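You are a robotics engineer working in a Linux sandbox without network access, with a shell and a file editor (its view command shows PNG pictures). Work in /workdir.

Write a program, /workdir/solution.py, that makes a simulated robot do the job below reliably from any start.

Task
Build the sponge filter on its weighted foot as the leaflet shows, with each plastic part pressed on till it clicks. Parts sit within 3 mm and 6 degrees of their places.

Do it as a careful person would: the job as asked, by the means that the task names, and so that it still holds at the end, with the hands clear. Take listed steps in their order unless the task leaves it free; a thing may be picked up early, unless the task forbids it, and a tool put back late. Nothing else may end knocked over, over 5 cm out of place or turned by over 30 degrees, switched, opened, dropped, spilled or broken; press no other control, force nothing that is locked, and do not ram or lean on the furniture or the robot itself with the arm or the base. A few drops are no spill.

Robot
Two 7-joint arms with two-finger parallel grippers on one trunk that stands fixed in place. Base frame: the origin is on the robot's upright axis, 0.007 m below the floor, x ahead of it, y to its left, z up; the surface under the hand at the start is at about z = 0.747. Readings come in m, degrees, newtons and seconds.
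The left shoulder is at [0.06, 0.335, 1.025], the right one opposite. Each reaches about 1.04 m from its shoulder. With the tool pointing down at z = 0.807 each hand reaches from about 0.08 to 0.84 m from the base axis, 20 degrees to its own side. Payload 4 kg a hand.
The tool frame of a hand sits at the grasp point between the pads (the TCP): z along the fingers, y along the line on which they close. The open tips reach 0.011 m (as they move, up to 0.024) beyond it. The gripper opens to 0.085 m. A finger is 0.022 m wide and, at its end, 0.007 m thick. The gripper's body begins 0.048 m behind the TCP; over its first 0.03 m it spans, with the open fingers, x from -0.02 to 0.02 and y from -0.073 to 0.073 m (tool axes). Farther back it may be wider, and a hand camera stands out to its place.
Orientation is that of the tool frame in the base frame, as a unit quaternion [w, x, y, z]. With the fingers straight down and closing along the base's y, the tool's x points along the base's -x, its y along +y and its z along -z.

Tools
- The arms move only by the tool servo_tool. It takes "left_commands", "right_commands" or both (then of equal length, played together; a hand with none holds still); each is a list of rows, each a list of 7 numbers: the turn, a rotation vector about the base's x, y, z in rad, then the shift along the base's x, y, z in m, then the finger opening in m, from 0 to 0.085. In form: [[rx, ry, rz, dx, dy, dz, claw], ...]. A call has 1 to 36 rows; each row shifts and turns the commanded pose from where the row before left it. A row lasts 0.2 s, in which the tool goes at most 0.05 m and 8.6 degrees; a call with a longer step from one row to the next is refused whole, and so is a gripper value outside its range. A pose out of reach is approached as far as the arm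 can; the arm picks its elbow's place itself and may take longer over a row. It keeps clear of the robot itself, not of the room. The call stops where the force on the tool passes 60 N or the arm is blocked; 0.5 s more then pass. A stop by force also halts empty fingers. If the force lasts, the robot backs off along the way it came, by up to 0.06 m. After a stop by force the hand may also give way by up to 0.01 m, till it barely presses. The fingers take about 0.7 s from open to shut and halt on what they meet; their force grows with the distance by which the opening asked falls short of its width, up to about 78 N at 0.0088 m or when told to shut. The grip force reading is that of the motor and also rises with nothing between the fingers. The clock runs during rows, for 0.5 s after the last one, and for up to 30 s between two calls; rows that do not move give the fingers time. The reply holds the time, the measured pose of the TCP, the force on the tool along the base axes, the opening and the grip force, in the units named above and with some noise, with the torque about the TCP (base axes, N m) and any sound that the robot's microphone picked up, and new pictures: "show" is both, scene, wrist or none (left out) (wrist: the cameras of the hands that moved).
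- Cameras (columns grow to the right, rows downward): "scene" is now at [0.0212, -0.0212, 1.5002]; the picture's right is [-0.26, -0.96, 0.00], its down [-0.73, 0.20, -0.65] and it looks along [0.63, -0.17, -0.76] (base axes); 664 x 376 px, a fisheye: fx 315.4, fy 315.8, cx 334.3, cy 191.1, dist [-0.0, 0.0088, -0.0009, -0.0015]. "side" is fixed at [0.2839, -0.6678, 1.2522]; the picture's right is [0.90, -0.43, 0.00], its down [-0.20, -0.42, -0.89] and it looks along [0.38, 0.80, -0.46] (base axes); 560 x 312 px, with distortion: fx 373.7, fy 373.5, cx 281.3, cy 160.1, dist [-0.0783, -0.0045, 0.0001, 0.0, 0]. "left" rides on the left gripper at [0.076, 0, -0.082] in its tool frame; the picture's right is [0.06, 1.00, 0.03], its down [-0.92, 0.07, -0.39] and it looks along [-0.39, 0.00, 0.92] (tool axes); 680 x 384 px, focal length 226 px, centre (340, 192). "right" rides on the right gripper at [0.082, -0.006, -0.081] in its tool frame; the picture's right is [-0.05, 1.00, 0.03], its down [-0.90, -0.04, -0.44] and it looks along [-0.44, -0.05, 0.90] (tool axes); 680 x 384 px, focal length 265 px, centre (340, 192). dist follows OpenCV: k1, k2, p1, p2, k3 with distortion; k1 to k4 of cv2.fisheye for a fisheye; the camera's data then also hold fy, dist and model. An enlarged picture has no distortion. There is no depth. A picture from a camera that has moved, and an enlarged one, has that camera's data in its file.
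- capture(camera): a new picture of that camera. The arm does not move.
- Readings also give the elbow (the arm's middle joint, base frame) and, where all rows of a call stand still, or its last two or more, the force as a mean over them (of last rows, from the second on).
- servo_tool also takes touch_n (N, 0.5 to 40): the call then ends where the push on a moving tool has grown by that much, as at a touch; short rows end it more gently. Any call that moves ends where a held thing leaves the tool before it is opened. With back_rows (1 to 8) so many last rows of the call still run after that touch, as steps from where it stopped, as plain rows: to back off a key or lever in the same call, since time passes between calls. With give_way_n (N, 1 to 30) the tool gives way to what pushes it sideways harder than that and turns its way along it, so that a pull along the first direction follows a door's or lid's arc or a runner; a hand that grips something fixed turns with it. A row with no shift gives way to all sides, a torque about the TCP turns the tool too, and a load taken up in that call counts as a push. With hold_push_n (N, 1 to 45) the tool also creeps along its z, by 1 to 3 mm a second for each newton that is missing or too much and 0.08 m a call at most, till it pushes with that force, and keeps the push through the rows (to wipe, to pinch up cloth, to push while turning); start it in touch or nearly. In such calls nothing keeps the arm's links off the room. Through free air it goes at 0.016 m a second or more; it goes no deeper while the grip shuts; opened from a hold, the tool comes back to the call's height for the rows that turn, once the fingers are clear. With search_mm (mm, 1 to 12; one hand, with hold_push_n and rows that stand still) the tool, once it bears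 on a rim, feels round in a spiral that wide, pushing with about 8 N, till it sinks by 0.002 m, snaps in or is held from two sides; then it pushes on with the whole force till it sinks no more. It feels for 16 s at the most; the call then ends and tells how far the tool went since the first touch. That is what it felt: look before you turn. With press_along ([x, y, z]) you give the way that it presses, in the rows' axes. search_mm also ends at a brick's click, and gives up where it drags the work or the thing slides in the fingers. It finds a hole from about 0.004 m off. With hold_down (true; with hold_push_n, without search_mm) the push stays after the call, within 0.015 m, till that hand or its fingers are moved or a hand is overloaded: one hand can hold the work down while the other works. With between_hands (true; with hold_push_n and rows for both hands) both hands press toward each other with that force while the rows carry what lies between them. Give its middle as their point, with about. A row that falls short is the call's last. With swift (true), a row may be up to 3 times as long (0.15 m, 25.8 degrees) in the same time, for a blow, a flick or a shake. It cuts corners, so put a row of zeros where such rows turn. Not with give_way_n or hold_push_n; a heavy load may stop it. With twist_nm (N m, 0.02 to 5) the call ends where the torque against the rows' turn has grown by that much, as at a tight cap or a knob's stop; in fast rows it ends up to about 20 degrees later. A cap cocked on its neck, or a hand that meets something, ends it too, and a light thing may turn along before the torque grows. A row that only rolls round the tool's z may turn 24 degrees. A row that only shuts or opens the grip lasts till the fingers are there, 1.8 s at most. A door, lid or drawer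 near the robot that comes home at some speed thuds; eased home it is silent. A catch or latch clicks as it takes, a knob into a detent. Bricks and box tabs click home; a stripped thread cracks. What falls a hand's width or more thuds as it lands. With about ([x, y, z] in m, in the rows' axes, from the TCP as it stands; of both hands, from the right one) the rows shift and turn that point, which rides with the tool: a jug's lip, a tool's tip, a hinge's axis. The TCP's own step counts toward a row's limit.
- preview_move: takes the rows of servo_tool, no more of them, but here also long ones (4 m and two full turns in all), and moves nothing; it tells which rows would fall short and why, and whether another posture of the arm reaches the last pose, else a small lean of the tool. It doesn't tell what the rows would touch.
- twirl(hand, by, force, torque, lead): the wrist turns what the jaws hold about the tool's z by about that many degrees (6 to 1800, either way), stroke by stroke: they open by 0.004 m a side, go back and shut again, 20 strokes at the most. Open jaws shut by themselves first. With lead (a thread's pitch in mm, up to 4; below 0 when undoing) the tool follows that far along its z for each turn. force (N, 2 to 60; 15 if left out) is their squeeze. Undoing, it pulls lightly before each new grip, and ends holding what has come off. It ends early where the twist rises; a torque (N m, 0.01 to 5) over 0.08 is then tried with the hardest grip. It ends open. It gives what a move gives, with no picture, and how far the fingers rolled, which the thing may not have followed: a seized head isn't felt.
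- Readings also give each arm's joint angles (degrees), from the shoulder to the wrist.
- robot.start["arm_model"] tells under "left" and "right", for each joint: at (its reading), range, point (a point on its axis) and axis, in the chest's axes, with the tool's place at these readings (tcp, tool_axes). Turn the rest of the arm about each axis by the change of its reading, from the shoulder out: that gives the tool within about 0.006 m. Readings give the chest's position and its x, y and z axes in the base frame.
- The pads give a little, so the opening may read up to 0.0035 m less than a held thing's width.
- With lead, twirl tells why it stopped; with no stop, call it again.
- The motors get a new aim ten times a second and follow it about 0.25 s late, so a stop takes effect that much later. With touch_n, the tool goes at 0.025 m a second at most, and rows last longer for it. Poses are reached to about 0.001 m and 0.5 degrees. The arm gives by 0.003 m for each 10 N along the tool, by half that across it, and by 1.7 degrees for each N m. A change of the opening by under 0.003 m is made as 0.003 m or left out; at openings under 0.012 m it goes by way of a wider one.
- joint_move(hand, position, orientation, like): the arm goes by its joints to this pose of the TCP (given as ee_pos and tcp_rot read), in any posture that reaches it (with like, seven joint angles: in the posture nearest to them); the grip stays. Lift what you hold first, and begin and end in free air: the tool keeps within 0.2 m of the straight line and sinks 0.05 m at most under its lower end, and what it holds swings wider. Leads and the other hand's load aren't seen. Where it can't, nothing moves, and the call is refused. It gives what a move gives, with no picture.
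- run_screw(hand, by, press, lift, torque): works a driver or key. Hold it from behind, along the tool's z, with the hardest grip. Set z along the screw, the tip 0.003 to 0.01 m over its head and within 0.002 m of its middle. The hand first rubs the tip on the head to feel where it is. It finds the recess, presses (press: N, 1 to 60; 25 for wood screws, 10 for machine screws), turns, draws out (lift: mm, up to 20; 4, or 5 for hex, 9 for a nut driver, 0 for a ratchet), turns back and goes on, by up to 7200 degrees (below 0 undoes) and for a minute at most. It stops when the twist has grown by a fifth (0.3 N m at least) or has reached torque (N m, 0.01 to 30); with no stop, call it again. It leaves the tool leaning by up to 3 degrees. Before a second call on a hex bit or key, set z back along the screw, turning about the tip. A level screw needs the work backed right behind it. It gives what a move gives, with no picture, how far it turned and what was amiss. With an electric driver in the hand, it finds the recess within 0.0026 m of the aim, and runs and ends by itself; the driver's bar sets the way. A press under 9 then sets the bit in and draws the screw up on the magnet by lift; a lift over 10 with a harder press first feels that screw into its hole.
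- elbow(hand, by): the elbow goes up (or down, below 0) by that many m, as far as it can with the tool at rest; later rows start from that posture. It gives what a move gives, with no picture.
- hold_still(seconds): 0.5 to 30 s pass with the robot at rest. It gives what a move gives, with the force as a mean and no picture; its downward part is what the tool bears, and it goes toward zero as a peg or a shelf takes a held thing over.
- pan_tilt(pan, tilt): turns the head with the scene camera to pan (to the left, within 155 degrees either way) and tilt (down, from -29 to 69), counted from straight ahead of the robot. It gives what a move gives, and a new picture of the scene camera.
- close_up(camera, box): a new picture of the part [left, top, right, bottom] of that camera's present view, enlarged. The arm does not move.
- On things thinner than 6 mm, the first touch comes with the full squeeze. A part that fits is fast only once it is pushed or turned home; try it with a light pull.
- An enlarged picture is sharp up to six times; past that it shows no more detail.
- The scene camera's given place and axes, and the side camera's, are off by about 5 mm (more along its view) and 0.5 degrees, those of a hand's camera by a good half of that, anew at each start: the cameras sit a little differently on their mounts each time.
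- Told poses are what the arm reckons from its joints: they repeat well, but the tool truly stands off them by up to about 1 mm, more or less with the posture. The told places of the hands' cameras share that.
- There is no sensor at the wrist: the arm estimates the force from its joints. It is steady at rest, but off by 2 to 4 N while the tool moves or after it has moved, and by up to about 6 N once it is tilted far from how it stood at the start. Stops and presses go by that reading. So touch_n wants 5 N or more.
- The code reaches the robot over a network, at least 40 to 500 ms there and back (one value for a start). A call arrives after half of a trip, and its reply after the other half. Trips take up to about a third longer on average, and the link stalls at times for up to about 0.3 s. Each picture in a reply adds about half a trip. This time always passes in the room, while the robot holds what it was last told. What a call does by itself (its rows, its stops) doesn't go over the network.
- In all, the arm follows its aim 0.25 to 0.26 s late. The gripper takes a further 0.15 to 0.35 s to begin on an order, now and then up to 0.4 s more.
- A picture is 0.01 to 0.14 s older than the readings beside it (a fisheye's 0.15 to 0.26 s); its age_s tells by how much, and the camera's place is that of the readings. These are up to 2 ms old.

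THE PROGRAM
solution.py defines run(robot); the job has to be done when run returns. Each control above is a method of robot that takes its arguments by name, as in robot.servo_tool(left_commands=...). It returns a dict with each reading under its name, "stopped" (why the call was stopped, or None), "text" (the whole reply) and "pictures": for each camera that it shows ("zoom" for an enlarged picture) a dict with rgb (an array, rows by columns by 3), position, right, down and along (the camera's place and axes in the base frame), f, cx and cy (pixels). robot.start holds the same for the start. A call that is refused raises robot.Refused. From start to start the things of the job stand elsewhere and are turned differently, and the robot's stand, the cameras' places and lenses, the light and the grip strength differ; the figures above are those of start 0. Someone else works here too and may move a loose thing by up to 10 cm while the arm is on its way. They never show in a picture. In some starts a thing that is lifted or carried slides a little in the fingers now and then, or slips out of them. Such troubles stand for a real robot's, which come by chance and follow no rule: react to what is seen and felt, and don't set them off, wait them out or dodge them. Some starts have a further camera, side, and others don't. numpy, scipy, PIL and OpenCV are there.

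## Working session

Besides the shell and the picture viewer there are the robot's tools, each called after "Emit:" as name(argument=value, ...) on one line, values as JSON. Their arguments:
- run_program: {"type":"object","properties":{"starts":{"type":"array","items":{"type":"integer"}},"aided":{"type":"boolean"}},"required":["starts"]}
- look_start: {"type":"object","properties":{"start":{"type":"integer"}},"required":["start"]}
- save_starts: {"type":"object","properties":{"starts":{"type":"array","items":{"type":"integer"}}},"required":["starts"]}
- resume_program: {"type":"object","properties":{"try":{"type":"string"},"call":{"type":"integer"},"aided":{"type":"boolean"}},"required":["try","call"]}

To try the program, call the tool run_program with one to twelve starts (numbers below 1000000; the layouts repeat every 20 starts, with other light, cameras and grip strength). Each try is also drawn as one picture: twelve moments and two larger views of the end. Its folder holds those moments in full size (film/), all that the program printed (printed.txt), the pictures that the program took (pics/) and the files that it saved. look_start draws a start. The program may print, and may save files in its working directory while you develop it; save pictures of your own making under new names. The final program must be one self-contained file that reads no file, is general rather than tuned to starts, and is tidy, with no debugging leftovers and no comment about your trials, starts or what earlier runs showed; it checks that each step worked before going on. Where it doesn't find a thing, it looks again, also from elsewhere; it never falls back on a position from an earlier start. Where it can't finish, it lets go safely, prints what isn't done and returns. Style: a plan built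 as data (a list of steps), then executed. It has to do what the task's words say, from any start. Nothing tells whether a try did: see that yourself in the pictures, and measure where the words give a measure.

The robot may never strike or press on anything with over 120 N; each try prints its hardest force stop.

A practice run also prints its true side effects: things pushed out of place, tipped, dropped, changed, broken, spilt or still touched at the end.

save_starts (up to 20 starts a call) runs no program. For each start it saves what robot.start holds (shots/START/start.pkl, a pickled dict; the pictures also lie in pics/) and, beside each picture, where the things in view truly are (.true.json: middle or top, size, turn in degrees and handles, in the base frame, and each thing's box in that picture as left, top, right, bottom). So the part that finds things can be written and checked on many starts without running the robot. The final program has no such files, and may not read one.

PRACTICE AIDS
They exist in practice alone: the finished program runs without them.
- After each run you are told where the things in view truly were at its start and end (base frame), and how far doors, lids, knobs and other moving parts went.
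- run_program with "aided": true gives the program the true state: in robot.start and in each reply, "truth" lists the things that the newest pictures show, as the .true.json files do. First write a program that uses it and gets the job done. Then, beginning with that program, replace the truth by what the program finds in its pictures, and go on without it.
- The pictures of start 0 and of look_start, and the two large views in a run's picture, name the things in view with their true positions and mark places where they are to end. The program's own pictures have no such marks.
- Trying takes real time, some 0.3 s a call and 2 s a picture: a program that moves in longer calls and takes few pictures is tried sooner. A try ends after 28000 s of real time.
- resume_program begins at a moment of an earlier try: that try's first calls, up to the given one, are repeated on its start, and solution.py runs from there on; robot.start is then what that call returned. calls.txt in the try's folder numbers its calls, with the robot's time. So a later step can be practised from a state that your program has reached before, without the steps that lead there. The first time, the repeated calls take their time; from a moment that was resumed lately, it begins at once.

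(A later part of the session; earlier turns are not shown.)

Emit:
run_program(starts=[36,39,50,22,34,41,42,43,44,45,46,47], aided=true)

```text
start 36: the program ran to its end; ended at 1649 s after 1011 calls; force stops 0; side effects: none; picture: runs/039_start36/film.png
truly, at the start (base frame, m): weighted filter foot middle [0.624, 0.177, 0.744], turned -45.0 degrees; ceramic ring middle [0.59, 0.319, 0.749], turned 142.0 degrees; coarse sponge middle [0.735, 0.276, 0.753], turned 96.0 degrees; fine sponge middle [0.673, 0.451, 0.753], turned 143.0 degrees; air stone middle [0.743, 0.035, 0.754], turned 152.0 degrees; slotted core middle [0.805, -0.035, 0.789], turned -154.0 degrees; sponge cap middle [0.657, -0.003, 0.76], turned -167.0 degrees; lift tube middle [0.676, -0.088, 0.749], turned 65.0 degrees; outlet spout middle [0.616, -0.16, 0.742], turned 92.0 degrees; air inlet middle [0.67, -0.168, 0.747], turned 30.0 degrees; sponge board middle [0.633, 0.369, 0.735], turned -80.0 degrees; tube board middle [0.716, -0.052, 0.739], turned -61.0 degrees; teal t-shirt middle [0.828, -0.343, 0.765], its own corners (two of the hem, then the upper outer ends) [[0.863, -0.398, 0.732], [0.808, -0.356, 0.732], [0.821, -0.237, 0.732], [0.863, -0.312, 0.731]], the middle of its top edge [0.847, -0.324, 0.807], 17% lying open
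truly, at the end (base frame, m): weighted filter foot middle [0.623, 0.171, 0.744], turned -42.0 degrees; ceramic ring middle [0.623, 0.171, 0.756], turned 151.0 degrees; coarse sponge middle [0.623, 0.171, 0.784], turned -46.0 degrees; fine sponge middle [0.622, 0.171, 0.816], turned 110.0 degrees; air stone middle [0.621, 0.171, 0.844], turned -178.0 degrees; slotted core middle [0.623, 0.171, 0.796], turned -133.0 degrees; sponge cap middle [0.611, 0.168, 0.86], turned 98.0 degrees; lift tube middle [0.678, -0.086, 0.75], turned 57.0 degrees; outlet spout middle [0.616, -0.16, 0.742], turned 92.0 degrees; air inlet middle [0.673, -0.165, 0.747], turned 118.0 degrees; sponge board middle [0.633, 0.369, 0.735], turned -80.0 degrees
The slotted core is home.
The ceramic ring is home.
Setback: the coarse sponge sits badly in the fingers.
Setback: the coarse sponge sits badly in the fingers.
The coarse sponge is home.
Setback: the fine sponge sits badly in the fingers.
The fine sponge is home.
The air stone is home.
Setback: the sponge cap is not in the fingers.
Setback: the sponge cap is not in the fingers.
Setback: the sponge cap is not in the fingers.
Setback: the sponge cap is not in the fingers.
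Setback: the sponge cap sits badly in the fingers.
Setback: the sponge cap is not to be found.
Stopped, as the sponge cap is not to be found. Not done: sponge cap, lift tube, outlet spout, air inlet.

start 39: the program ran to its end; ended at 1134 s after 704 calls; force stops 0; side effects: sf lid was dropped, not set down; picture: runs/039_start39/film.png
truly, at the start (base frame, m): weighted filter foot middle [0.65, 0.032, 0.756], turned -156.0 degrees; ceramic ring middle [0.561, 0.336, 0.761], turned -13.0 degrees; coarse sponge middle [0.643, 0.213, 0.769], turned 17.0 degrees; fine sponge middle [0.547, 0.236, 0.765], turned -115.0 degrees; air stone middle [0.535, -0.193, 0.757], turned -69.0 degrees; slotted core middle [0.718, -0.141, 0.801], turned 116.0 degrees; sponge cap middle [0.597, -0.062, 0.772], turned 165.0 degrees; lift tube middle [0.722, -0.104, 0.762], turned 95.0 degrees; outlet spout middle [0.617, -0.234, 0.754], turned -165.0 degrees; air inlet middle [0.658, -0.174, 0.759], turned -29.0 degrees; tube board middle [0.639, -0.125, 0.751], turned -71.0 degrees; sponge board middle [0.649, 0.265, 0.747], turned -101.0 degrees; teal t-shirt middle [0.713, -0.423, 0.777], its own corners (two of the hem, then the upper outer ends) [[0.736, -0.484, 0.744], [0.691, -0.432, 0.744], [0.729, -0.318, 0.744], [0.754, -0.4, 0.743]], the middle of its top edge [0.736, -0.408, 0.819], 17% lying open
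truly, at the end (base frame, m): weighted filter foot middle [0.65, 0.033, 0.756], turned -156.0 degrees; ceramic ring middle [0.65, 0.033, 0.768], turned 24.0 degrees; coarse sponge middle [0.65, 0.034, 0.796], turned 69.0 degrees; fine sponge middle [0.651, 0.033, 0.828], turned -124.0 degrees; air stone middle [0.651, 0.034, 0.856], turned -42.0 degrees; slotted core middle [0.65, 0.033, 0.809], turned 141.0 degrees; sponge cap middle [0.631, -0.03, 0.76], turned 34.0 degrees; lift tube middle [0.721, -0.101, 0.761], turned 104.0 degrees; outlet spout middle [0.617, -0.234, 0.754], turned -165.0 degrees; air inlet middle [0.659, -0.173, 0.76], turned 56.0 degrees; teal t-shirt middle [0.713, -0.423, 0.777], its own corners (two of the hem, then the upper outer ends) [[0.736, -0.484, 0.744], [0.691, -0.432, 0.744], [0.729, -0.318, 0.744], [0.754, -0.4, 0.743]], the middle of its top edge [0.736, -0.408, 0.819], 17% lying open
The slotted core is home.
The ceramic ring is home.
Setback: the coarse sponge sits badly in the fingers.
The coarse sponge is home.
Setback: the fine sponge sits badly in the fingers.
The fine sponge is home.
The air stone is home.
Setback: the sponge cap is not in the fingers.
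Setback: the sponge cap is not in the fingers.
Setback: there is no room to take the sponge cap.
Setback: there is no room to take the sponge cap.
Setback: there is no room to take the sponge cap.
Setback: there is no room to take the sponge cap.
Stopped, as there is no room to take the sponge cap. Not done: sponge cap, lift tube, outlet spout, air inlet.

start 50: the program ran to its end; ended at 1639 s after 846 calls; force stops 0; side effects: none; picture: runs/039_start50/film.png
truly, at the start (base frame, m): weighted filter foot middle [0.694, -0.051, 0.757], turned 26.0 degrees; ceramic ring middle [0.699, 0.08, 0.762], turned 15.0 degrees; coarse sponge middle [0.754, 0.188, 0.761], turned -7.0 degrees; fine sponge middle [0.537, 0.137, 0.766], turned 97.0 degrees; air stone middle [0.683, -0.384, 0.767], turned 91.0 degrees; slotted core middle [0.648, -0.354, 0.802], turned 167.0 degrees; sponge cap middle [0.598, -0.308, 0.773], turned 47.0 degrees; lift tube middle [0.717, -0.211, 0.753], turned -41.0 degrees; outlet spout middle [0.491, -0.338, 0.763], turned 167.0 degrees; air inlet middle [0.529, -0.313, 0.76], turned 65.0 degrees; teal t-shirt middle [0.684, -0.578, 0.778], its own corners (two of the hem, then the upper outer ends) [[0.707, -0.638, 0.744], [0.661, -0.586, 0.744], [0.699, -0.472, 0.744], [0.724, -0.555, 0.744]], the middle of its top edge [0.706, -0.563, 0.819], 17% lying open; tube board middle [0.606, -0.307, 0.751], turned -112.0 degrees; sponge board middle [0.616, 0.162, 0.747], turned -95.0 degrees
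truly, at the end (base frame, m): weighted filter foot middle [0.691, -0.05, 0.757], turned 26.0 degrees; ceramic ring middle [0.692, -0.05, 0.769], turned 18.0 degrees; coarse sponge middle [0.692, -0.05, 0.797], turned -33.0 degrees; fine sponge middle [0.704, -0.055, 0.862], turned 87.0 degrees; air stone middle [0.683, -0.384, 0.767], turned 91.0 degrees; slotted core middle [0.691, -0.05, 0.809], turned 168.0 degrees; sponge cap middle [0.598, -0.308, 0.773], turned 47.0 degrees; lift tube middle [0.717, -0.211, 0.753], turned -41.0 degrees; outlet spout middle [0.491, -0.338, 0.763], turned 166.0 degrees; air inlet middle [0.531, -0.313, 0.76], turned -13.0 degrees; tube board middle [0.606, -0.307, 0.751], turned -112.0 degrees; orange towel middle [0.727, 0.403, 0.764], its own corners [[0.635, 0.415, 0.744], [0.673, 0.323, 0.744], [0.739, 0.282, 0.746], [0.822, 0.473, 0.744]], 23% lying open; sponge board middle [0.616, 0.162, 0.747], turned -95.0 degrees; teal t-shirt middle [0.684, -0.578, 0.778], its own corners (two of the hem, then the upper outer ends) [[0.707, -0.638, 0.744], [0.661, -0.586, 0.744], [0.699, -0.472, 0.744], [0.724, -0.555, 0.744]], the middle of its top edge [0.706, -0.563, 0.819], 17% lying open
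truly, parts that move: window handle turns from 0 (shut) to 90 (open) degrees: 0 at the start, 0 to 0 on the way, 0 at the end
The slotted core is home.
The ceramic ring is home.
Setback: there is no room to look from.
The coarse sponge is home.
Setback: the fine sponge sits badly in the fingers.
Setback: the fine sponge is not to be found.
Setback: the fine sponge is not to be found.
Setback: the fine sponge is not to be found.
Setback: the fine sponge is not to be found.
CRASH

start 22: the program ran to its end; ended at 1548 s after 966 calls; force stops 0; side effects: none; picture: runs/039_start22/film.png
truly, at the start (base frame, m): weighted filter foot middle [0.682, 0.106, 0.748], turned -105.0 degrees; ceramic ring middle [0.718, 0.389, 0.753], turned -169.0 degrees; coarse sponge middle [0.587, 0.288, 0.761], turned -103.0 degrees; fine sponge middle [0.735, 0.295, 0.757], turned 86.0 degrees; air stone middle [0.574, -0.112, 0.758], turned -45.0 degrees; slotted core middle [0.729, -0.07, 0.793], turned 116.0 degrees; sponge cap middle [0.673, -0.118, 0.764], turned -39.0 degrees; lift tube middle [0.77, 0.011, 0.752], turned -89.0 degrees; outlet spout middle [0.601, 0.021, 0.755], turned -90.0 degrees; air inlet middle [0.6, -0.069, 0.751], turned -157.0 degrees; sponge board middle [0.638, 0.361, 0.738], turned -96.0 degrees; tube board middle [0.672, -0.047, 0.742], turned -93.0 degrees
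truly, at the end (base frame, m): weighted filter foot middle [0.681, 0.106, 0.748], turned -105.0 degrees; ceramic ring middle [0.681, 0.106, 0.76], turned 159.0 degrees; coarse sponge middle [0.681, 0.106, 0.788], turned 155.0 degrees; fine sponge middle [0.682, 0.106, 0.82], turned 47.0 degrees; air stone middle [0.68, 0.107, 0.847], turned -35.0 degrees; slotted core middle [0.681, 0.106, 0.8], turned 133.0 degrees; sponge cap middle [0.672, 0.117, 0.866], turned -74.0 degrees; lift tube middle [0.771, 0.011, 0.753], turned -87.0 degrees; outlet spout middle [0.601, 0.021, 0.755], turned -90.0 degrees; air inlet middle [0.6, -0.069, 0.751], turned -158.0 degrees; sponge board middle [0.638, 0.361, 0.738], turned -96.0 degrees; orange towel middle [0.73, 0.623, 0.755], its own corners [[0.637, 0.627, 0.735], [0.682, 0.539, 0.735], [0.751, 0.503, 0.737], [0.818, 0.701, 0.735]], 23% lying open
The slotted core is home.
The ceramic ring is home.
Setback: the coarse sponge is not in the fingers.
Setback: the coarse sponge is not in the fingers.
The coarse sponge is home.
Setback: the fine sponge sits badly in the fingers.
The fine sponge is home.
The air stone is home.
Setback: the sponge cap is not in the fingers.
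Setback: the sponge cap sits badly in the fingers.
Setback: the sponge cap is not to be found.
Setback: the sponge cap is not to be found.
Setback: the sponge cap is not to be found.
CRASH

start 34: the program ran to its end; ended at 1032 s after 602 calls; force stops 0; side effects: none; picture: runs/039_start34/film.png
truly, at the start (base frame, m): weighted filter foot middle [0.587, -0.052, 0.751], turned 48.0 degrees; ceramic ring middle [0.699, 0.182, 0.756], turned 14.0 degrees; coarse sponge middle [0.758, 0.074, 0.76], turned -180.0 degrees; fine sponge middle [0.578, 0.188, 0.76], turned 150.0 degrees; air stone middle [0.677, -0.219, 0.761], turned -10.0 degrees; slotted core middle [0.693, -0.312, 0.796], turned 140.0 degrees; sponge cap middle [0.542, -0.173, 0.758], turned 171.0 degrees; lift tube middle [0.556, -0.294, 0.756], turned -17.0 degrees; outlet spout middle [0.615, -0.348, 0.758], turned 136.0 degrees; air inlet middle [0.659, -0.202, 0.754], turned 150.0 degrees; teal t-shirt middle [0.679, -0.547, 0.772], its own corners (two of the hem, then the upper outer ends) [[0.7, -0.609, 0.738], [0.656, -0.555, 0.738], [0.696, -0.442, 0.738], [0.72, -0.525, 0.738]], the middle of its top edge [0.702, -0.533, 0.813], 17% lying open; tube board middle [0.615, -0.291, 0.745], turned -75.0 degrees; sponge board middle [0.642, 0.136, 0.741], turned -98.0 degrees
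truly, at the end (base frame, m): weighted filter foot middle [0.587, -0.052, 0.751], turned 48.0 degrees; ceramic ring middle [0.587, -0.052, 0.763], turned 46.0 degrees; coarse sponge middle [0.58, -0.054, 0.863], turned -26.0 degrees; fine sponge middle [0.578, 0.188, 0.76], turned 150.0 degrees; air stone middle [0.678, -0.219, 0.761], turned -10.0 degrees; slotted core middle [0.587, -0.052, 0.803], turned 132.0 degrees; sponge cap middle [0.542, -0.173, 0.758], turned 171.0 degrees; lift tube middle [0.556, -0.294, 0.756], turned 164.0 degrees; outlet spout middle [0.615, -0.347, 0.758], turned 136.0 degrees; air inlet middle [0.658, -0.204, 0.754], turned -108.0 degrees; tube board middle [0.615, -0.291, 0.745], turned -75.0 degrees; teal t-shirt middle [0.679, -0.547, 0.772], its own corners (two of the hem, then the upper outer ends) [[0.7, -0.609, 0.738], [0.656, -0.555, 0.738], [0.696, -0.442, 0.738], [0.72, -0.525, 0.738]], the middle of its top edge [0.702, -0.533, 0.813], 17% lying open
The slotted core is home.
The ceramic ring is home.
Setback: the coarse sponge is not in the fingers.
Setback: the coarse sponge is not in the fingers.
Setback: the coarse sponge sits badly in the fingers.
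Setback: there is no room to take the coarse sponge.
Setback: there is no room to take the coarse sponge.
Setback: there is no room to take the coarse sponge.
Stopped, as there is no room to take the coarse sponge. Not done: coarse sponge, fine sponge, air stone, sponge cap, lift tube, outlet spout, air inlet.

start 41: the program ran to its end; ended at 1710 s after 907 calls; force stops 0; side effects: none; picture: runs/039_start41/film.png
truly, at the start (base frame, m): weighted filter foot middle [0.638, 0.108, 0.746], turned 178.0 degrees; ceramic ring middle [0.517, 0.356, 0.751], turned -98.0 degrees; coarse sponge middle [0.648, 0.21, 0.756], turned 79.0 degrees; fine sponge middle [0.693, 0.372, 0.755], turned 58.0 degrees; air stone middle [0.603, -0.132, 0.756], turned -100.0 degrees; slotted core middle [0.682, -0.173, 0.791], turned -91.0 degrees; sponge cap middle [0.526, -0.071, 0.762], turned 108.0 degrees; lift tube middle [0.591, -0.204, 0.75], turned 22.0 degrees; outlet spout middle [0.64, -0.2, 0.753], turned -15.0 degrees; air inlet middle [0.72, -0.051, 0.749], turned 46.0 degrees; sponge board middle [0.592, 0.314, 0.736], turned -99.0 degrees; tube board middle [0.629, -0.126, 0.74], turned -88.0 degrees
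truly, at the end (base frame, m): weighted filter foot middle [0.661, 0.05, 0.746], turned 179.0 degrees; ceramic ring middle [0.661, 0.05, 0.758], turned -112.0 degrees; coarse sponge middle [0.661, 0.05, 0.786], turned 110.0 degrees; fine sponge middle [0.661, 0.05, 0.818], turned 25.0 degrees; air stone middle [0.662, 0.051, 0.845], turned -95.0 degrees; slotted core middle [0.661, 0.05, 0.798], turned -91.0 degrees; sponge cap middle [0.661, 0.05, 0.854], turned 129.0 degrees; lift tube middle [0.661, 0.05, 0.893], turned -115.0 degrees; outlet spout middle [0.658, 0.056, 0.931], turned 121.0 degrees; air inlet middle [0.662, 0.05, 0.956], turned -142.0 degrees; sponge board middle [0.592, 0.314, 0.736], turned -99.0 degrees; teal t-shirt middle [0.709, -0.414, 0.767], its own corners (two of the hem, then the upper outer ends) [[0.734, -0.474, 0.733], [0.686, -0.423, 0.733], [0.719, -0.308, 0.733], [0.748, -0.389, 0.733]], the middle of its top edge [0.73, -0.398, 0.808], 17% lying open
truly, parts that move: window handle turns from 0 (shut) to 90 (open) degrees: 0 at the start, 0 to 0 on the way, 0 at the end
The slotted core is home.
The ceramic ring is home.
Setback: the coarse sponge sits badly in the fingers.
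The coarse sponge is home.
Setback: the fine sponge sits badly in the fingers.
The fine sponge is home.
The air stone is home.
The sponge cap is home.
The lift tube is home.
The outlet spout is home.
The air inlet is home.
The sponge filter is built.

start 42: the program ran to its end; ended at 1753 s after 928 calls; force stops 0; side effects: none; picture: runs/039_start42/film.png
truly, at the start (base frame, m): weighted filter foot middle [0.682, 0.106, 0.748], turned -105.0 degrees; ceramic ring middle [0.718, 0.389, 0.753], turned -169.0 degrees; coarse sponge middle [0.587, 0.288, 0.761], turned -103.0 degrees; fine sponge middle [0.735, 0.295, 0.757], turned 86.0 degrees; air stone middle [0.574, -0.112, 0.758], turned -45.0 degrees; slotted core middle [0.729, -0.07, 0.793], turned 116.0 degrees; sponge cap middle [0.673, -0.118, 0.764], turned -39.0 degrees; lift tube middle [0.77, 0.011, 0.752], turned -89.0 degrees; outlet spout middle [0.601, 0.021, 0.755], turned -90.0 degrees; air inlet middle [0.6, -0.069, 0.751], turned -157.0 degrees; tube board middle [0.672, -0.047, 0.742], turned -93.0 degrees; sponge board middle [0.638, 0.361, 0.738], turned -96.0 degrees; teal t-shirt middle [0.767, -0.358, 0.769], its own corners (two of the hem, then the upper outer ends) [[0.794, -0.417, 0.735], [0.745, -0.368, 0.735], [0.773, -0.252, 0.735], [0.805, -0.332, 0.735]], the middle of its top edge [0.788, -0.341, 0.81], 17% lying open
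truly, at the end (base frame, m): weighted filter foot middle [0.681, 0.106, 0.748], turned -105.0 degrees; ceramic ring middle [0.681, 0.106, 0.76], turned 147.0 degrees; coarse sponge middle [0.681, 0.106, 0.788], turned -109.0 degrees; fine sponge middle [0.682, 0.107, 0.82], turned 93.0 degrees; air stone middle [0.681, 0.107, 0.847], turned -67.0 degrees; slotted core middle [0.681, 0.106, 0.8], turned 128.0 degrees; sponge cap middle [0.675, 0.115, 0.864], turned -18.0 degrees; lift tube middle [0.77, 0.011, 0.752], turned -89.0 degrees; outlet spout middle [0.601, 0.021, 0.755], turned -90.0 degrees; air inlet middle [0.6, -0.069, 0.751], turned -157.0 degrees; sponge board middle [0.638, 0.361, 0.738], turned -96.0 degrees; teal t-shirt middle [0.767, -0.358, 0.769], its own corners (two of the hem, then the upper outer ends) [[0.794, -0.417, 0.735], [0.745, -0.368, 0.735], [0.773, -0.252, 0.735], [0.805, -0.332, 0.735]], the middle of its top edge [0.788, -0.341, 0.81], 17% lying open; orange towel middle [0.73, 0.623, 0.755], its own corners [[0.637, 0.627, 0.735], [0.682, 0.539, 0.735], [0.751, 0.503, 0.737], [0.818, 0.701, 0.735]], 23% lying open
The slotted core is home.
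The ceramic ring is home.
Setback: the coarse sponge sits badly in the fingers.
The coarse sponge is home.
Setback: the fine sponge sits badly in the fingers.
The fine sponge is home.
The air stone is home.
Setback: the sponge cap sits badly in the fingers.
Setback: the sponge cap is not to be found.
Setback: the sponge cap is not to be found.
Setback: the sponge cap is not to be found.
CRASH

start 43: the program ran to its end; ended at 1382 s after 793 calls; force stops 0; side effects: none; picture: runs/039_start43/film.png
truly, at the start (base frame, m): weighted filter foot middle [0.64, 0.049, 0.755], turned -63.0 degrees; ceramic ring middle [0.602, 0.332, 0.76], turned 56.0 degrees; coarse sponge middle [0.798, 0.23, 0.768], turned -42.0 degrees; fine sponge middle [0.668, 0.274, 0.764], turned 89.0 degrees; air stone middle [0.621, -0.06, 0.765], turned -26.0 degrees; slotted core middle [0.715, -0.167, 0.8], turned -81.0 degrees; sponge cap middle [0.674, -0.086, 0.771], turned -67.0 degrees; lift tube middle [0.585, -0.234, 0.751], turned 47.0 degrees; outlet spout middle [0.592, -0.111, 0.762], turned 139.0 degrees; air inlet middle [0.776, -0.088, 0.749], turned -115.0 degrees; tube board middle [0.638, -0.133, 0.75], turned -97.0 degrees; sponge board middle [0.696, 0.277, 0.746], turned -85.0 degrees
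truly, at the end (base frame, m): weighted filter foot middle [0.655, 0.052, 0.755], turned -60.0 degrees; ceramic ring middle [0.655, 0.052, 0.767], turned 96.0 degrees; coarse sponge middle [0.655, 0.052, 0.795], turned -9.0 degrees; fine sponge middle [0.656, 0.051, 0.827], turned 114.0 degrees; air stone middle [0.621, -0.06, 0.765], turned -26.0 degrees; slotted core middle [0.655, 0.052, 0.807], turned -35.0 degrees; sponge cap middle [0.674, -0.086, 0.771], turned -67.0 degrees; lift tube middle [0.585, -0.234, 0.751], turned 47.0 degrees; outlet spout middle [0.592, -0.111, 0.762], turned 139.0 degrees; sponge board middle [0.696, 0.277, 0.746], turned -85.0 degrees; teal t-shirt middle [0.729, -0.433, 0.776], its own corners (two of the hem, then the upper outer ends) [[0.751, -0.494, 0.743], [0.706, -0.441, 0.743], [0.745, -0.328, 0.743], [0.769, -0.41, 0.742]], the middle of its top edge [0.751, -0.418, 0.818], 17% lying open
The slotted core is home.
The ceramic ring is home.
Setback: the coarse sponge sits badly in the fingers.
The coarse sponge is home.
Setback: the fine sponge sits badly in the fingers.
Setback: the filter is not where it was.
Setback: the fine sponge is not to be found.
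Setback: the fine sponge is not to be found.
Setback: the fine sponge is not to be found.
CRASH

start 44: the program ran to its end; ended at 978 s after 569 calls; force stops 0; side effects: none; picture: runs/039_start44/film.png
truly, at the start (base frame, m): weighted filter foot middle [0.735, -0.23, 0.756], turned -132.0 degrees; ceramic ring middle [0.725, -0.108, 0.757], turned -152.0 degrees; coarse sponge middle [0.878, 0.041, 0.769], turned 111.0 degrees; fine sponge middle [0.679, 0.05, 0.763], turned -145.0 degrees; air stone middle [0.557, -0.513, 0.766], turned 72.0 degrees; slotted core middle [0.71, -0.509, 0.801], turned 107.0 degrees; sponge cap middle [0.709, -0.422, 0.772], turned 98.0 degrees; lift tube middle [0.611, -0.416, 0.761], turned -64.0 degrees; outlet spout middle [0.666, -0.536, 0.763], turned -176.0 degrees; air inlet middle [0.636, -0.348, 0.75], turned -11.0 degrees; tube board middle [0.672, -0.466, 0.75], turned -103.0 degrees
truly, at the end (base frame, m): weighted filter foot middle [0.733, -0.23, 0.756], turned -132.0 degrees; ceramic ring middle [0.733, -0.23, 0.768], turned -129.0 degrees; coarse sponge middle [0.865, -0.246, 0.77], turned 113.0 degrees; fine sponge middle [0.679, 0.05, 0.763], turned -145.0 degrees; air stone middle [0.557, -0.513, 0.766], turned 72.0 degrees; slotted core middle [0.733, -0.23, 0.808], turned 159.0 degrees; sponge cap middle [0.709, -0.422, 0.772], turned 98.0 degrees; lift tube middle [0.609, -0.415, 0.76], turned 150.0 degrees; outlet spout middle [0.665, -0.536, 0.763], turned -176.0 degrees; air inlet middle [0.636, -0.348, 0.75], turned -11.0 degrees; tube board middle [0.672, -0.466, 0.75], turned -103.0 degrees
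The slotted core is home.
The ceramic ring is home.
Setback: the coarse sponge is not in the fingers.
Setback: the coarse sponge is not in the fingers.
Setback: the coarse sponge is not in the fingers.
Setback: the coarse sponge is not in the fingers.
Setback: the coarse sponge is not in the fingers.
Setback: the coarse sponge is not in the fingers.
Stopped, as the coarse sponge is not in the fingers. Not done: coarse sponge, fine sponge, air stone, sponge cap, lift tube, outlet spout, air inlet.

start 45: the program ran to its end; ended at 1349 s after 863 calls; force stops 0; side effects: none; picture: runs/039_start45/film.png
truly, at the start (base frame, m): weighted filter foot middle [0.676, -0.086, 0.747], turned 21.0 degrees; ceramic ring middle [0.628, 0.18, 0.752], turned 38.0 degrees; coarse sponge middle [0.857, 0.219, 0.76], turned -74.0 degrees; fine sponge middle [0.724, 0.161, 0.756], turned 2.0 degrees; air stone middle [0.736, -0.353, 0.748], turned -155.0 degrees; slotted core middle [0.744, -0.265, 0.792], turned 29.0 degrees; sponge cap middle [0.606, -0.311, 0.763], turned 54.0 degrees; lift tube middle [0.753, -0.179, 0.752], turned -173.0 degrees; outlet spout middle [0.676, -0.266, 0.754], turned 120.0 degrees; air inlet middle [0.577, -0.151, 0.741], turned -109.0 degrees; tube board middle [0.659, -0.247, 0.741], turned -85.0 degrees; teal t-shirt middle [0.687, -0.538, 0.768], its own corners (two of the hem, then the upper outer ends) [[0.7, -0.602, 0.734], [0.663, -0.543, 0.734], [0.719, -0.437, 0.734], [0.731, -0.522, 0.734]], the middle of its top edge [0.712, -0.527, 0.809], 17% lying open; sponge board middle [0.75, 0.194, 0.737], turned -116.0 degrees
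truly, at the end (base frame, m): weighted filter foot middle [0.676, -0.085, 0.747], turned 24.0 degrees; ceramic ring middle [0.677, -0.084, 0.759], turned 39.0 degrees; coarse sponge middle [0.676, -0.084, 0.787], turned -146.0 degrees; fine sponge middle [0.215, -0.548, 0.761], turned 1.0 degrees; air stone middle [0.736, -0.353, 0.748], turned -155.0 degrees; slotted core middle [0.676, -0.085, 0.799], turned 67.0 degrees; sponge cap middle [0.606, -0.311, 0.763], turned 54.0 degrees; lift tube middle [0.751, -0.179, 0.752], turned -178.0 degrees; outlet spout middle [0.676, -0.266, 0.754], turned 120.0 degrees; air inlet middle [0.577, -0.151, 0.741], turned -109.0 degrees; teal t-shirt middle [0.687, -0.538, 0.768], its own corners (two of the hem, then the upper outer ends) [[0.7, -0.602, 0.734], [0.663, -0.543, 0.734], [0.719, -0.437, 0.734], [0.731, -0.522, 0.734]], the middle of its top edge [0.712, -0.527, 0.809], 17% lying open
The slotted core is home.
The ceramic ring is home.
Setback: the coarse sponge is not in the fingers.
The coarse sponge is home.
Setback: there is no room to look from.
Setback: the fine sponge does not go home.
Setback: the right hand finds no clear way.
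Setback: the fine sponge is not on the filter.
Setback: the fine sponge is not to be found.
Setback: the fine sponge is not to be found.
Stopped, as the fine sponge is not to be found. Not done: fine sponge, air stone, sponge cap, lift tube, outlet spout, air inlet.

start 46: the program ran to its end; ended at 1828 s after 830 calls; force stops 0; side effects: sf fine was dropped, not set down; picture: runs/039_start46/film.png
truly, at the start (base frame, m): weighted filter foot middle [0.724, -0.208, 0.758], turned -114.0 degrees; ceramic ring middle [0.748, 0.049, 0.763], turned 49.0 degrees; coarse sponge middle [0.818, -0.08, 0.771], turned -135.0 degrees; fine sponge middle [0.661, -0.044, 0.767], turned 58.0 degrees; air stone middle [0.556, -0.462, 0.768], turned 84.0 degrees; slotted core middle [0.672, -0.489, 0.803], turned -78.0 degrees; sponge cap middle [0.588, -0.385, 0.774], turned 100.0 degrees; lift tube middle [0.734, -0.341, 0.755], turned -146.0 degrees; outlet spout middle [0.701, -0.554, 0.756], turned -135.0 degrees; air inlet middle [0.615, -0.469, 0.761], turned -154.0 degrees; sponge board middle [0.725, -0.016, 0.749], turned -97.0 degrees; tube board middle [0.604, -0.429, 0.753], turned -117.0 degrees
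truly, at the end (base frame, m): weighted filter foot middle [0.725, -0.207, 0.758], turned -114.0 degrees; ceramic ring middle [0.724, -0.207, 0.77], turned 58.0 degrees; coarse sponge middle [0.724, -0.207, 0.798], turned -134.0 degrees; fine sponge middle [0.75, -0.276, 0.758], turned -166.0 degrees; air stone middle [0.556, -0.462, 0.768], turned 84.0 degrees; slotted core middle [0.725, -0.207, 0.811], turned -48.0 degrees; sponge cap middle [0.588, -0.385, 0.774], turned 100.0 degrees; lift tube middle [0.734, -0.341, 0.755], turned -146.0 degrees; outlet spout middle [0.701, -0.554, 0.756], turned -135.0 degrees; air inlet middle [0.614, -0.468, 0.762], turned 116.0 degrees; tube board middle [0.604, -0.429, 0.753], turned -117.0 degrees
The slotted core is home.
Setback: the ceramic ring is not in the fingers.
The ceramic ring is home.
Setback: the coarse sponge sits badly in the fingers.
The coarse sponge is home.
Setback: the fine sponge sits badly in the fingers.
Setback: there is no room to take the fine sponge.
Setback: there is no room to take the fine sponge.
Setback: there is no room to take the fine sponge.
Setback: there is no room to take the fine sponge.
Setback: the fine sponge sits badly in the fingers.
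Stopped, as the fine sponge sits badly in the fingers. Not done: fine sponge, air stone, sponge cap, lift tube, outlet spout, air inlet.

start 47: the program ran to its end; ended at 1697 s after 1111 calls; force stops 0; side effects: sf fine was dropped, not set down; picture: runs/039_start47/film.png
truly, at the start (base frame, m): weighted filter foot middle [0.701, 0.167, 0.757], turned -73.0 degrees; ceramic ring middle [0.533, 0.342, 0.762], turned -147.0 degrees; coarse sponge middle [0.642, 0.369, 0.77], turned 116.0 degrees; fine sponge middle [0.709, 0.424, 0.766], turned 85.0 degrees; air stone middle [0.663, 0.043, 0.758], turned 51.0 degrees; slotted core middle [0.754, -0.102, 0.802], turned 97.0 degrees; sponge cap middle [0.587, -0.002, 0.773], turned -98.0 degrees; lift tube middle [0.831, -0.02, 0.753], turned 144.0 degrees; outlet spout middle [0.692, -0.153, 0.761], turned -128.0 degrees; air inlet middle [0.675, -0.094, 0.76], turned -158.0 degrees; tube board middle [0.674, -0.07, 0.752], turned -95.0 degrees; sponge board middle [0.623, 0.388, 0.748], turned -94.0 degrees; teal t-shirt middle [0.794, -0.325, 0.778], its own corners (two of the hem, then the upper outer ends) [[0.825, -0.382, 0.744], [0.773, -0.337, 0.744], [0.794, -0.219, 0.744], [0.831, -0.297, 0.744]], the middle of its top edge [0.814, -0.307, 0.82], 17% lying open
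truly, at the end (base frame, m): weighted filter foot middle [0.703, 0.169, 0.757], turned -73.0 degrees; ceramic ring middle [0.702, 0.169, 0.769], turned -159.0 degrees; coarse sponge middle [0.703, 0.169, 0.797], turned -119.0 degrees; fine sponge middle [0.703, 0.169, 0.829], turned 29.0 degrees; air stone middle [0.702, 0.17, 0.857], turned 71.0 degrees; slotted core middle [0.703, 0.169, 0.809], turned 120.0 degrees; sponge cap middle [0.691, 0.173, 0.873], turned -96.0 degrees; lift tube middle [0.831, -0.02, 0.753], turned 144.0 degrees; outlet spout middle [0.692, -0.154, 0.761], turned -129.0 degrees; air inlet middle [0.675, -0.094, 0.76], turned -158.0 degrees; sponge board middle [0.623, 0.388, 0.748], turned -94.0 degrees
The slotted core is home.
The ceramic ring is home.
Setback: the coarse sponge is not in the fingers.
Setback: the coarse sponge is not in the fingers.
Setback: the coarse sponge is not in the fingers.
Setback: the coarse sponge sits badly in the fingers.
The coarse sponge is home.
Setback: the fine sponge sits badly in the fingers.
The fine sponge is home.
The air stone is home.
Setback: the sponge cap sits badly in the fingers.
Setback: the sponge cap is not to be found.
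CRASH
```

```bash
cd /workdir && for d in runs/039*; do echo -n "${d#*start}: "; awk '/=====/{p=($0~/coarse|fine|cap/); if(p) printf "| %s ", substr($0,index($0,"== ")+3,8)} p&&/GRASP/{printf "G "} p&&/check gap/{printf "c%s/%s ",$4,$8} p&&/ held /&&!/thing/{match($0,/gap [0-9.]+/); printf "h%s%s ", substr($0,RSTART+4,RLENGTH-4), ($0~/NONE/?"X":"")} p&&/pressed/{printf "P "}' <(sed -E 's/ +/ /g; s/\[ /[/g' $d/log.txt); echo; done | cut -c1-330
```

```text
22: | coarse s G c52.0/51.5 h54.3X c54.3/54.7 G c52.0/51.5 h54.9X c54.9/54.7 | fine spo G c51.2/51.5 h55.1X c55.1/54.7 h54.9X c54.9/54.7 h54.9X c54.9/54.7 h55.1X c55.1/54.7 | sponge c G c22.9/23.0 c23.1/23.0 h26.0X c26.0/26.2 G c23.9/23.0 h26.8X c26.8/26.2 h26.8X c26.8/26.2 h26.5X c26.5/26.2 h26.5X c26.5/26.2 
34: | coarse s G c50.7/51.5 h54.3X c54.3/54.7 G c51.6/51.5 h55.2X c55.2/54.7 G c50.4/51.5 h54.9X c54.9/54.7 h54.3X c54.3/54.7 h54.3X c54.3/54.7 h54.3X c54.3/54.7 G G G G G G G G G G G G 
36: | coarse s G c51.6/51.5 h54.3X c54.3/54.7 h54.3X c54.3/54.7 h54.3X c54.3/54.7 h54.3X c54.3/54.7 G c49.7/51.5 h54.3X c54.3/54.7 h54.3X c54.3/54.7 h54.3X c54.3/54.7 h54.3X c54.3/54.7 | fine spo G c51.6/51.5 h54.3X c54.3/54.7 h54.3X c54.3/54.7 h54.3X c54.3/54.7 h54.3X c54.3/54.7 | sponge c G c26.4/23.0 c20.4/23.0 c22.7/23.0 h26
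39: | coarse s G c50.4/51.5 h55.2X c55.2/54.7 h55.2X c55.2/54.7 h55.2X c55.2/54.7 h55.2X c55.2/54.7 | fine spo G c51.7/51.5 h54.4X c54.4/54.7 h54.4X c54.4/54.7 h54.4X c54.4/54.7 h54.4X c54.4/54.7 | sponge c G c22.1/23.0 h25.6X c25.6/26.2 G c22.1/23.0 h26.9X c26.9/26.2 G G G G G G G G G G G G 
41: | coarse s G c51.7/51.5 h54.3X c54.3/54.7 h54.3X c54.3/54.7 h54.3X c54.3/54.7 h54.3X c54.3/54.7 | fine spo G c51.7/51.5 h54.3X c54.3/54.7 h54.3X c54.3/54.7 h54.3X c54.3/54.7 h54.3X c54.3/54.7 | sponge c G c24.7/23.0 h24.7 h29.6 P P 
42: | coarse s G c51.7/51.5 h54.4X c54.4/54.7 h54.4X c54.4/54.7 h54.4X c54.4/54.7 h54.4X c54.4/54.7 | fine spo G c51.7/51.5 h55.6X c55.6/54.7 h55.6X c55.6/54.7 h55.6X c55.6/54.7 h55.6X c55.6/54.7 | sponge c G c23.5/23.0 h26.0X c26.0/26.2 h26.0X c26.0/26.2 h26.0X c26.0/26.2 h26.0X c26.0/26.2 
43: | coarse s G c50.4/51.5 h55.2X c55.2/54.7 h55.2X c55.2/54.7 h55.2X c55.2/54.7 h55.2X c55.2/54.7 | fine spo G c51.6/51.5 h54.4X c54.4/54.7 h54.4X c54.4/54.7 h54.4X c54.4/54.7 h54.4X c54.4/54.7 
44: | coarse s G c49.7/51.5 h55.3X c55.3/54.7 G c51.4/51.5 h55.3X c55.3/54.7 G c52.2/51.5 h54.2X c54.2/54.7 G c50.0/51.5 h55.3X c55.3/54.7 G c51.4/51.5 h54.2X c54.2/54.7 G c51.4/51.5 h54.2X c54.2/54.7 
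45: | coarse s G c49.9/51.5 h54.9 h54.9 h54.9 h54.9 h54.9 h54.9X c54.9/54.7 P | fine spo G c52.0/51.5 c52.0/51.5 h54.9 h54.9 h54.9 h54.9 h54.9 h54.9 P P G c51.5/51.5 h54.3 h54.3 h54.3 h54.3 h54.3 P 
46: | coarse s G c51.3/51.5 h54.8X c54.8/54.7 h54.8X c54.8/54.7 h54.8X c54.8/54.7 h54.8X c54.8/54.7 P | fine spo G c50.5/51.5 h55.1X c55.1/54.7 h55.1X c55.1/54.7 h55.1X c55.1/54.7 h55.1X c55.1/54.7 G G G G G G G G G G G G G c51.6/51.5 h54.5X c54.5/54.7 h54.5X c54.5/54.7 h54.5X c54.5/54.7 h54.5X c54.5/54.7 
47: | coarse s G c51.9/51.5 h54.7X c54.7/54.7 G c51.7/51.5 h55.2X c55.2/54.7 G c51.9/51.5 h54.7X c54.7/54.7 G c51.9/51.5 c51.7/51.5 h54.5X c54.5/54.7 h54.5X c54.5/54.7 h54.5X c54.5/54.7 h54.5X c54.5/54.7 P | fine spo G c51.7/51.5 h54.7X c54.7/54.7 h54.7X c54.7/54.7 h54.7X c54.7/54.7 h54.7X c54.7/54.7 | sponge c G c24.8/23.0 h26.
50: | coarse s G c51.5/51.5 h54.5 h54.5 h54.5 h54.5 h54.5 P | fine spo G c51.5/51.5 h54.5 h54.5X c54.5/54.7 h54.5X c54.5/54.7 h54.5X c54.5/54.7 h54.5X c54.5/54.7 
```

```bash
cd /workdir
X=' jm | pr | map | pegs |calib|again 0.[5-9]|check gap'; dev/L 039_start43 "$X" | awk '/===== fine/{p=1} p' | grep -v "held NONE" | awk '{k=$2 $3 $4 $5; if(k!=l) print; l=k}' | sed -n '3,22p' | cut -c1-170; dev/L 039_start45 "$X| follow True| measured " | awk '/===== fine/{p=1} p' | grep -v " held 0" | head -32 | cut -c1-170; dev/L 039_start50 "$X| follow True| measured | held 0" | grep -B6 "no room to look" | cut -c1-150
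```

```text
 582.7 measured fine sponge 0.86 err[-0.6 -0.5 1.1] tilt 0.1/0 0.5s d036
 582.7 measured board 0.78 err[-0.8 -0.7 0.6] tilt 0.0/0 0.9s d037
 582.7 GRASP fine sponge right cost 0.8 w 57/71 in tool [-19. -0. 14.] pick tilt 65 roll 0 place tilt 65 hd 50 3.2s 38
 625.0 follow True [639.9 48.1 742.1] 0.1s 
 641.7 SETBACK the fine sponge sits badly in the fingers
 651.6 follow True [639.9 48.1 742.1] 0.1s 
 656.5 SETBACK the fine sponge sits badly in the fingers
 666.8 follow True [639.9 48.1 742.1] 0.1s 
 671.6 SETBACK the fine sponge sits badly in the fingers
 681.7 follow True [639.9 48.1 742.1] 0.1s 
 686.6 SETBACK the fine sponge sits badly in the fingers
 729.2 follow True [639.9 48.1 742.1] 0.0s 
 736.6 follow False [639.9 48.1 742.1] 0.6s d045_follow
 736.6 SETBACK the filter is not where it was
 744.6 follow True [639.9 48.1 742.1] 0.0s 
 750.0 INSPECT NONE 0.29 sup [30.] d [0.5 -6.9 -13.8] [-1. -1.2 0.1] rel [-2.3 -3.7 100.7] TRUE[-2. -2. 107.] 17  gap 71.6 -96/36 -85/56 d046
 765.2 follow True [639.9 48.1 742.1] 0.0s 
 777.7 SETBACK the left hand finds no clear way
 792.4 measured fine sponge 0.11 NONE 1.6s d048
 802.1 follow True [655.9 52.1 742.1] 0.0s 
 512.3 ===== fine sponge
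 549.8 GRASP fine sponge left cost 0.7 w 57/71 in tool [-19. -0. 14.] pick tilt 65 roll -0 place tilt 65 hd -50 2.2s 38
 567.3 ! servo_tool stopped in row 1 (left hand): the held thing left the tool; heard None
 626.4 ! servo_tool stopped in row 4 (left hand): the arm was blocked; the comma heard None
 631.5 SETBACK the fine sponge does not come in line with the filter
 648.4 SETBACK the fine sponge has slid too far in the fingers
 671.6 SETBACK there is no room to look from
 687.5 SETBACK there is no room to look from
 693.4 ! servo_tool stopped in row 2 (left hand): the arm was blocked; the comma heard None
 695.5 ! servo_tool stopped in row 3 (left hand): the arm was blocked (forearm o heard None
 698.3 ! servo_tool stopped in row 3 (left hand): the arm was blocked; the comma heard None
 714.5 INSPECT 0.41 sup [67. 42.] d [0.1 0.2 -0.] [0.2 0.1 0.1] rel [1.6 0.1 110.] TRUE[-1. -7. 108.] 31  gap 70.7 42/11 72/31 d047
 714.5 PUSH fine sponge
 741.9 pressed 15.9 of 47.0
 749.1 INSPECT 0.35 sup [83. 44.] d [-0.4 -1.2 -14.9] [0.1 0.6 0.1] rel [-1.5 -4.2 96.1] TRUE[0. -10. 107.] 41  gap 32.0 -94/25 -55/25 d048
 749.1 PUSH fine sponge
 767.6 pressed 22.4 of 33.1
 773.6 INSPECT 0.35 sup [83. 40.] d [0.2 -1.5 -13.] [-0.6 0.5 0.2] rel [1. -4.1 97.3] TRUE[1. -21. 98.] 71  gap 32.0 -94/25 -55/25 d049
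 773.6 SETBACK the fine sponge does not go home
 791.2 INSPECT NONE 0.21 sup [30.] d [-2.4 5.8 24.7] [0.1 0.4 0.1] rel [-3.3 2.8 100.7] TRUE[7. -67. 12.] 172  gap 84.8 42/11 72/31 d050
 830.1 GRASP fine sponge right cost 1.8 w 57/71 in tool [-18.8 -0. 18.3] pick tilt 61 roll -5 place tilt 55 hd 45 0.7s 54
 916.9 SETBACK the fine sponge does not come in line with the filter
 930.2 SETBACK the right hand finds no clear way
 931.6 SETBACK the right hand finds no clear way
 932.9 SETBACK the right hand finds no clear way
 944.4 SETBACK the right hand finds no clear way
 945.6 ! servo_tool stopped in row 3 (right hand): the force on the tool changed heard None
 966.1 INSPECT 0.36 sup [81. 39.] d [0.7 0.4 -1.9] [-0.3 0.1 -0.3] rel [-2.2 -2.5 110.8] TRUE[0. -10. 107.] 140  gap 71.5 -69/25 -29/25 d062
 966.1 PUSH fine sponge
 998.4 ! servo_tool stopped in row 1 (right hand): the held thing left the tool; heard None
 999.9 ! servo_tool stopped in row 1 (right hand): the held thing left the tool; heard None
1003.0 ! servo_tool stopped in row 3 (right hand): the held thing left the tool; heard None
 453.3 held 0.39 sup [69. 40.] d [0.9 -0.2 -0.5] [-1.4 -1.9 -0.1] rel [2.6 -4.1 105.6] TRUE[2. -5. 107.] 21  gap 54.5 -48/68 92/23 52/24 d029
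 465.6 held 0.37 sup [73. 39.] d [0.7 0.1 -0.] [-0.3 -1.3 -0.2] rel [2.6 -4.4 105.7] TRUE[2. -5. 107.] 21  gap 54.5 -47/52 52/24 92/23 d030
 477.7 held 0.39 sup [69. 41.] d [0.3 0.1 0.] [0.1 -0.8 -0.2] rel [1.8 -5.2 106.5] TRUE[2. -5. 107.] 21  gap 54.5 -48/35 92/23 52/24 d031
 484.1 ! servo_tool stopped in row 4 (left hand): the arm was blocked (forearm o heard None
 490.2 held 0.39 sup [63. 40.] d [0.2 0.1 0.] [-0. -0.6 -0.1] rel [2.3 -4.7 106.1] TRUE[2. -5. 107.] 21  gap 54.5 -48/27 52/24 92/23 d032
 490.2 SETBACK the coarse sponge does not come in line with the filter
 499.7 SETBACK there is no room to look from
 502.4 SETBACK there is no room to look from
 505.0 SETBACK there is no room to look from
```

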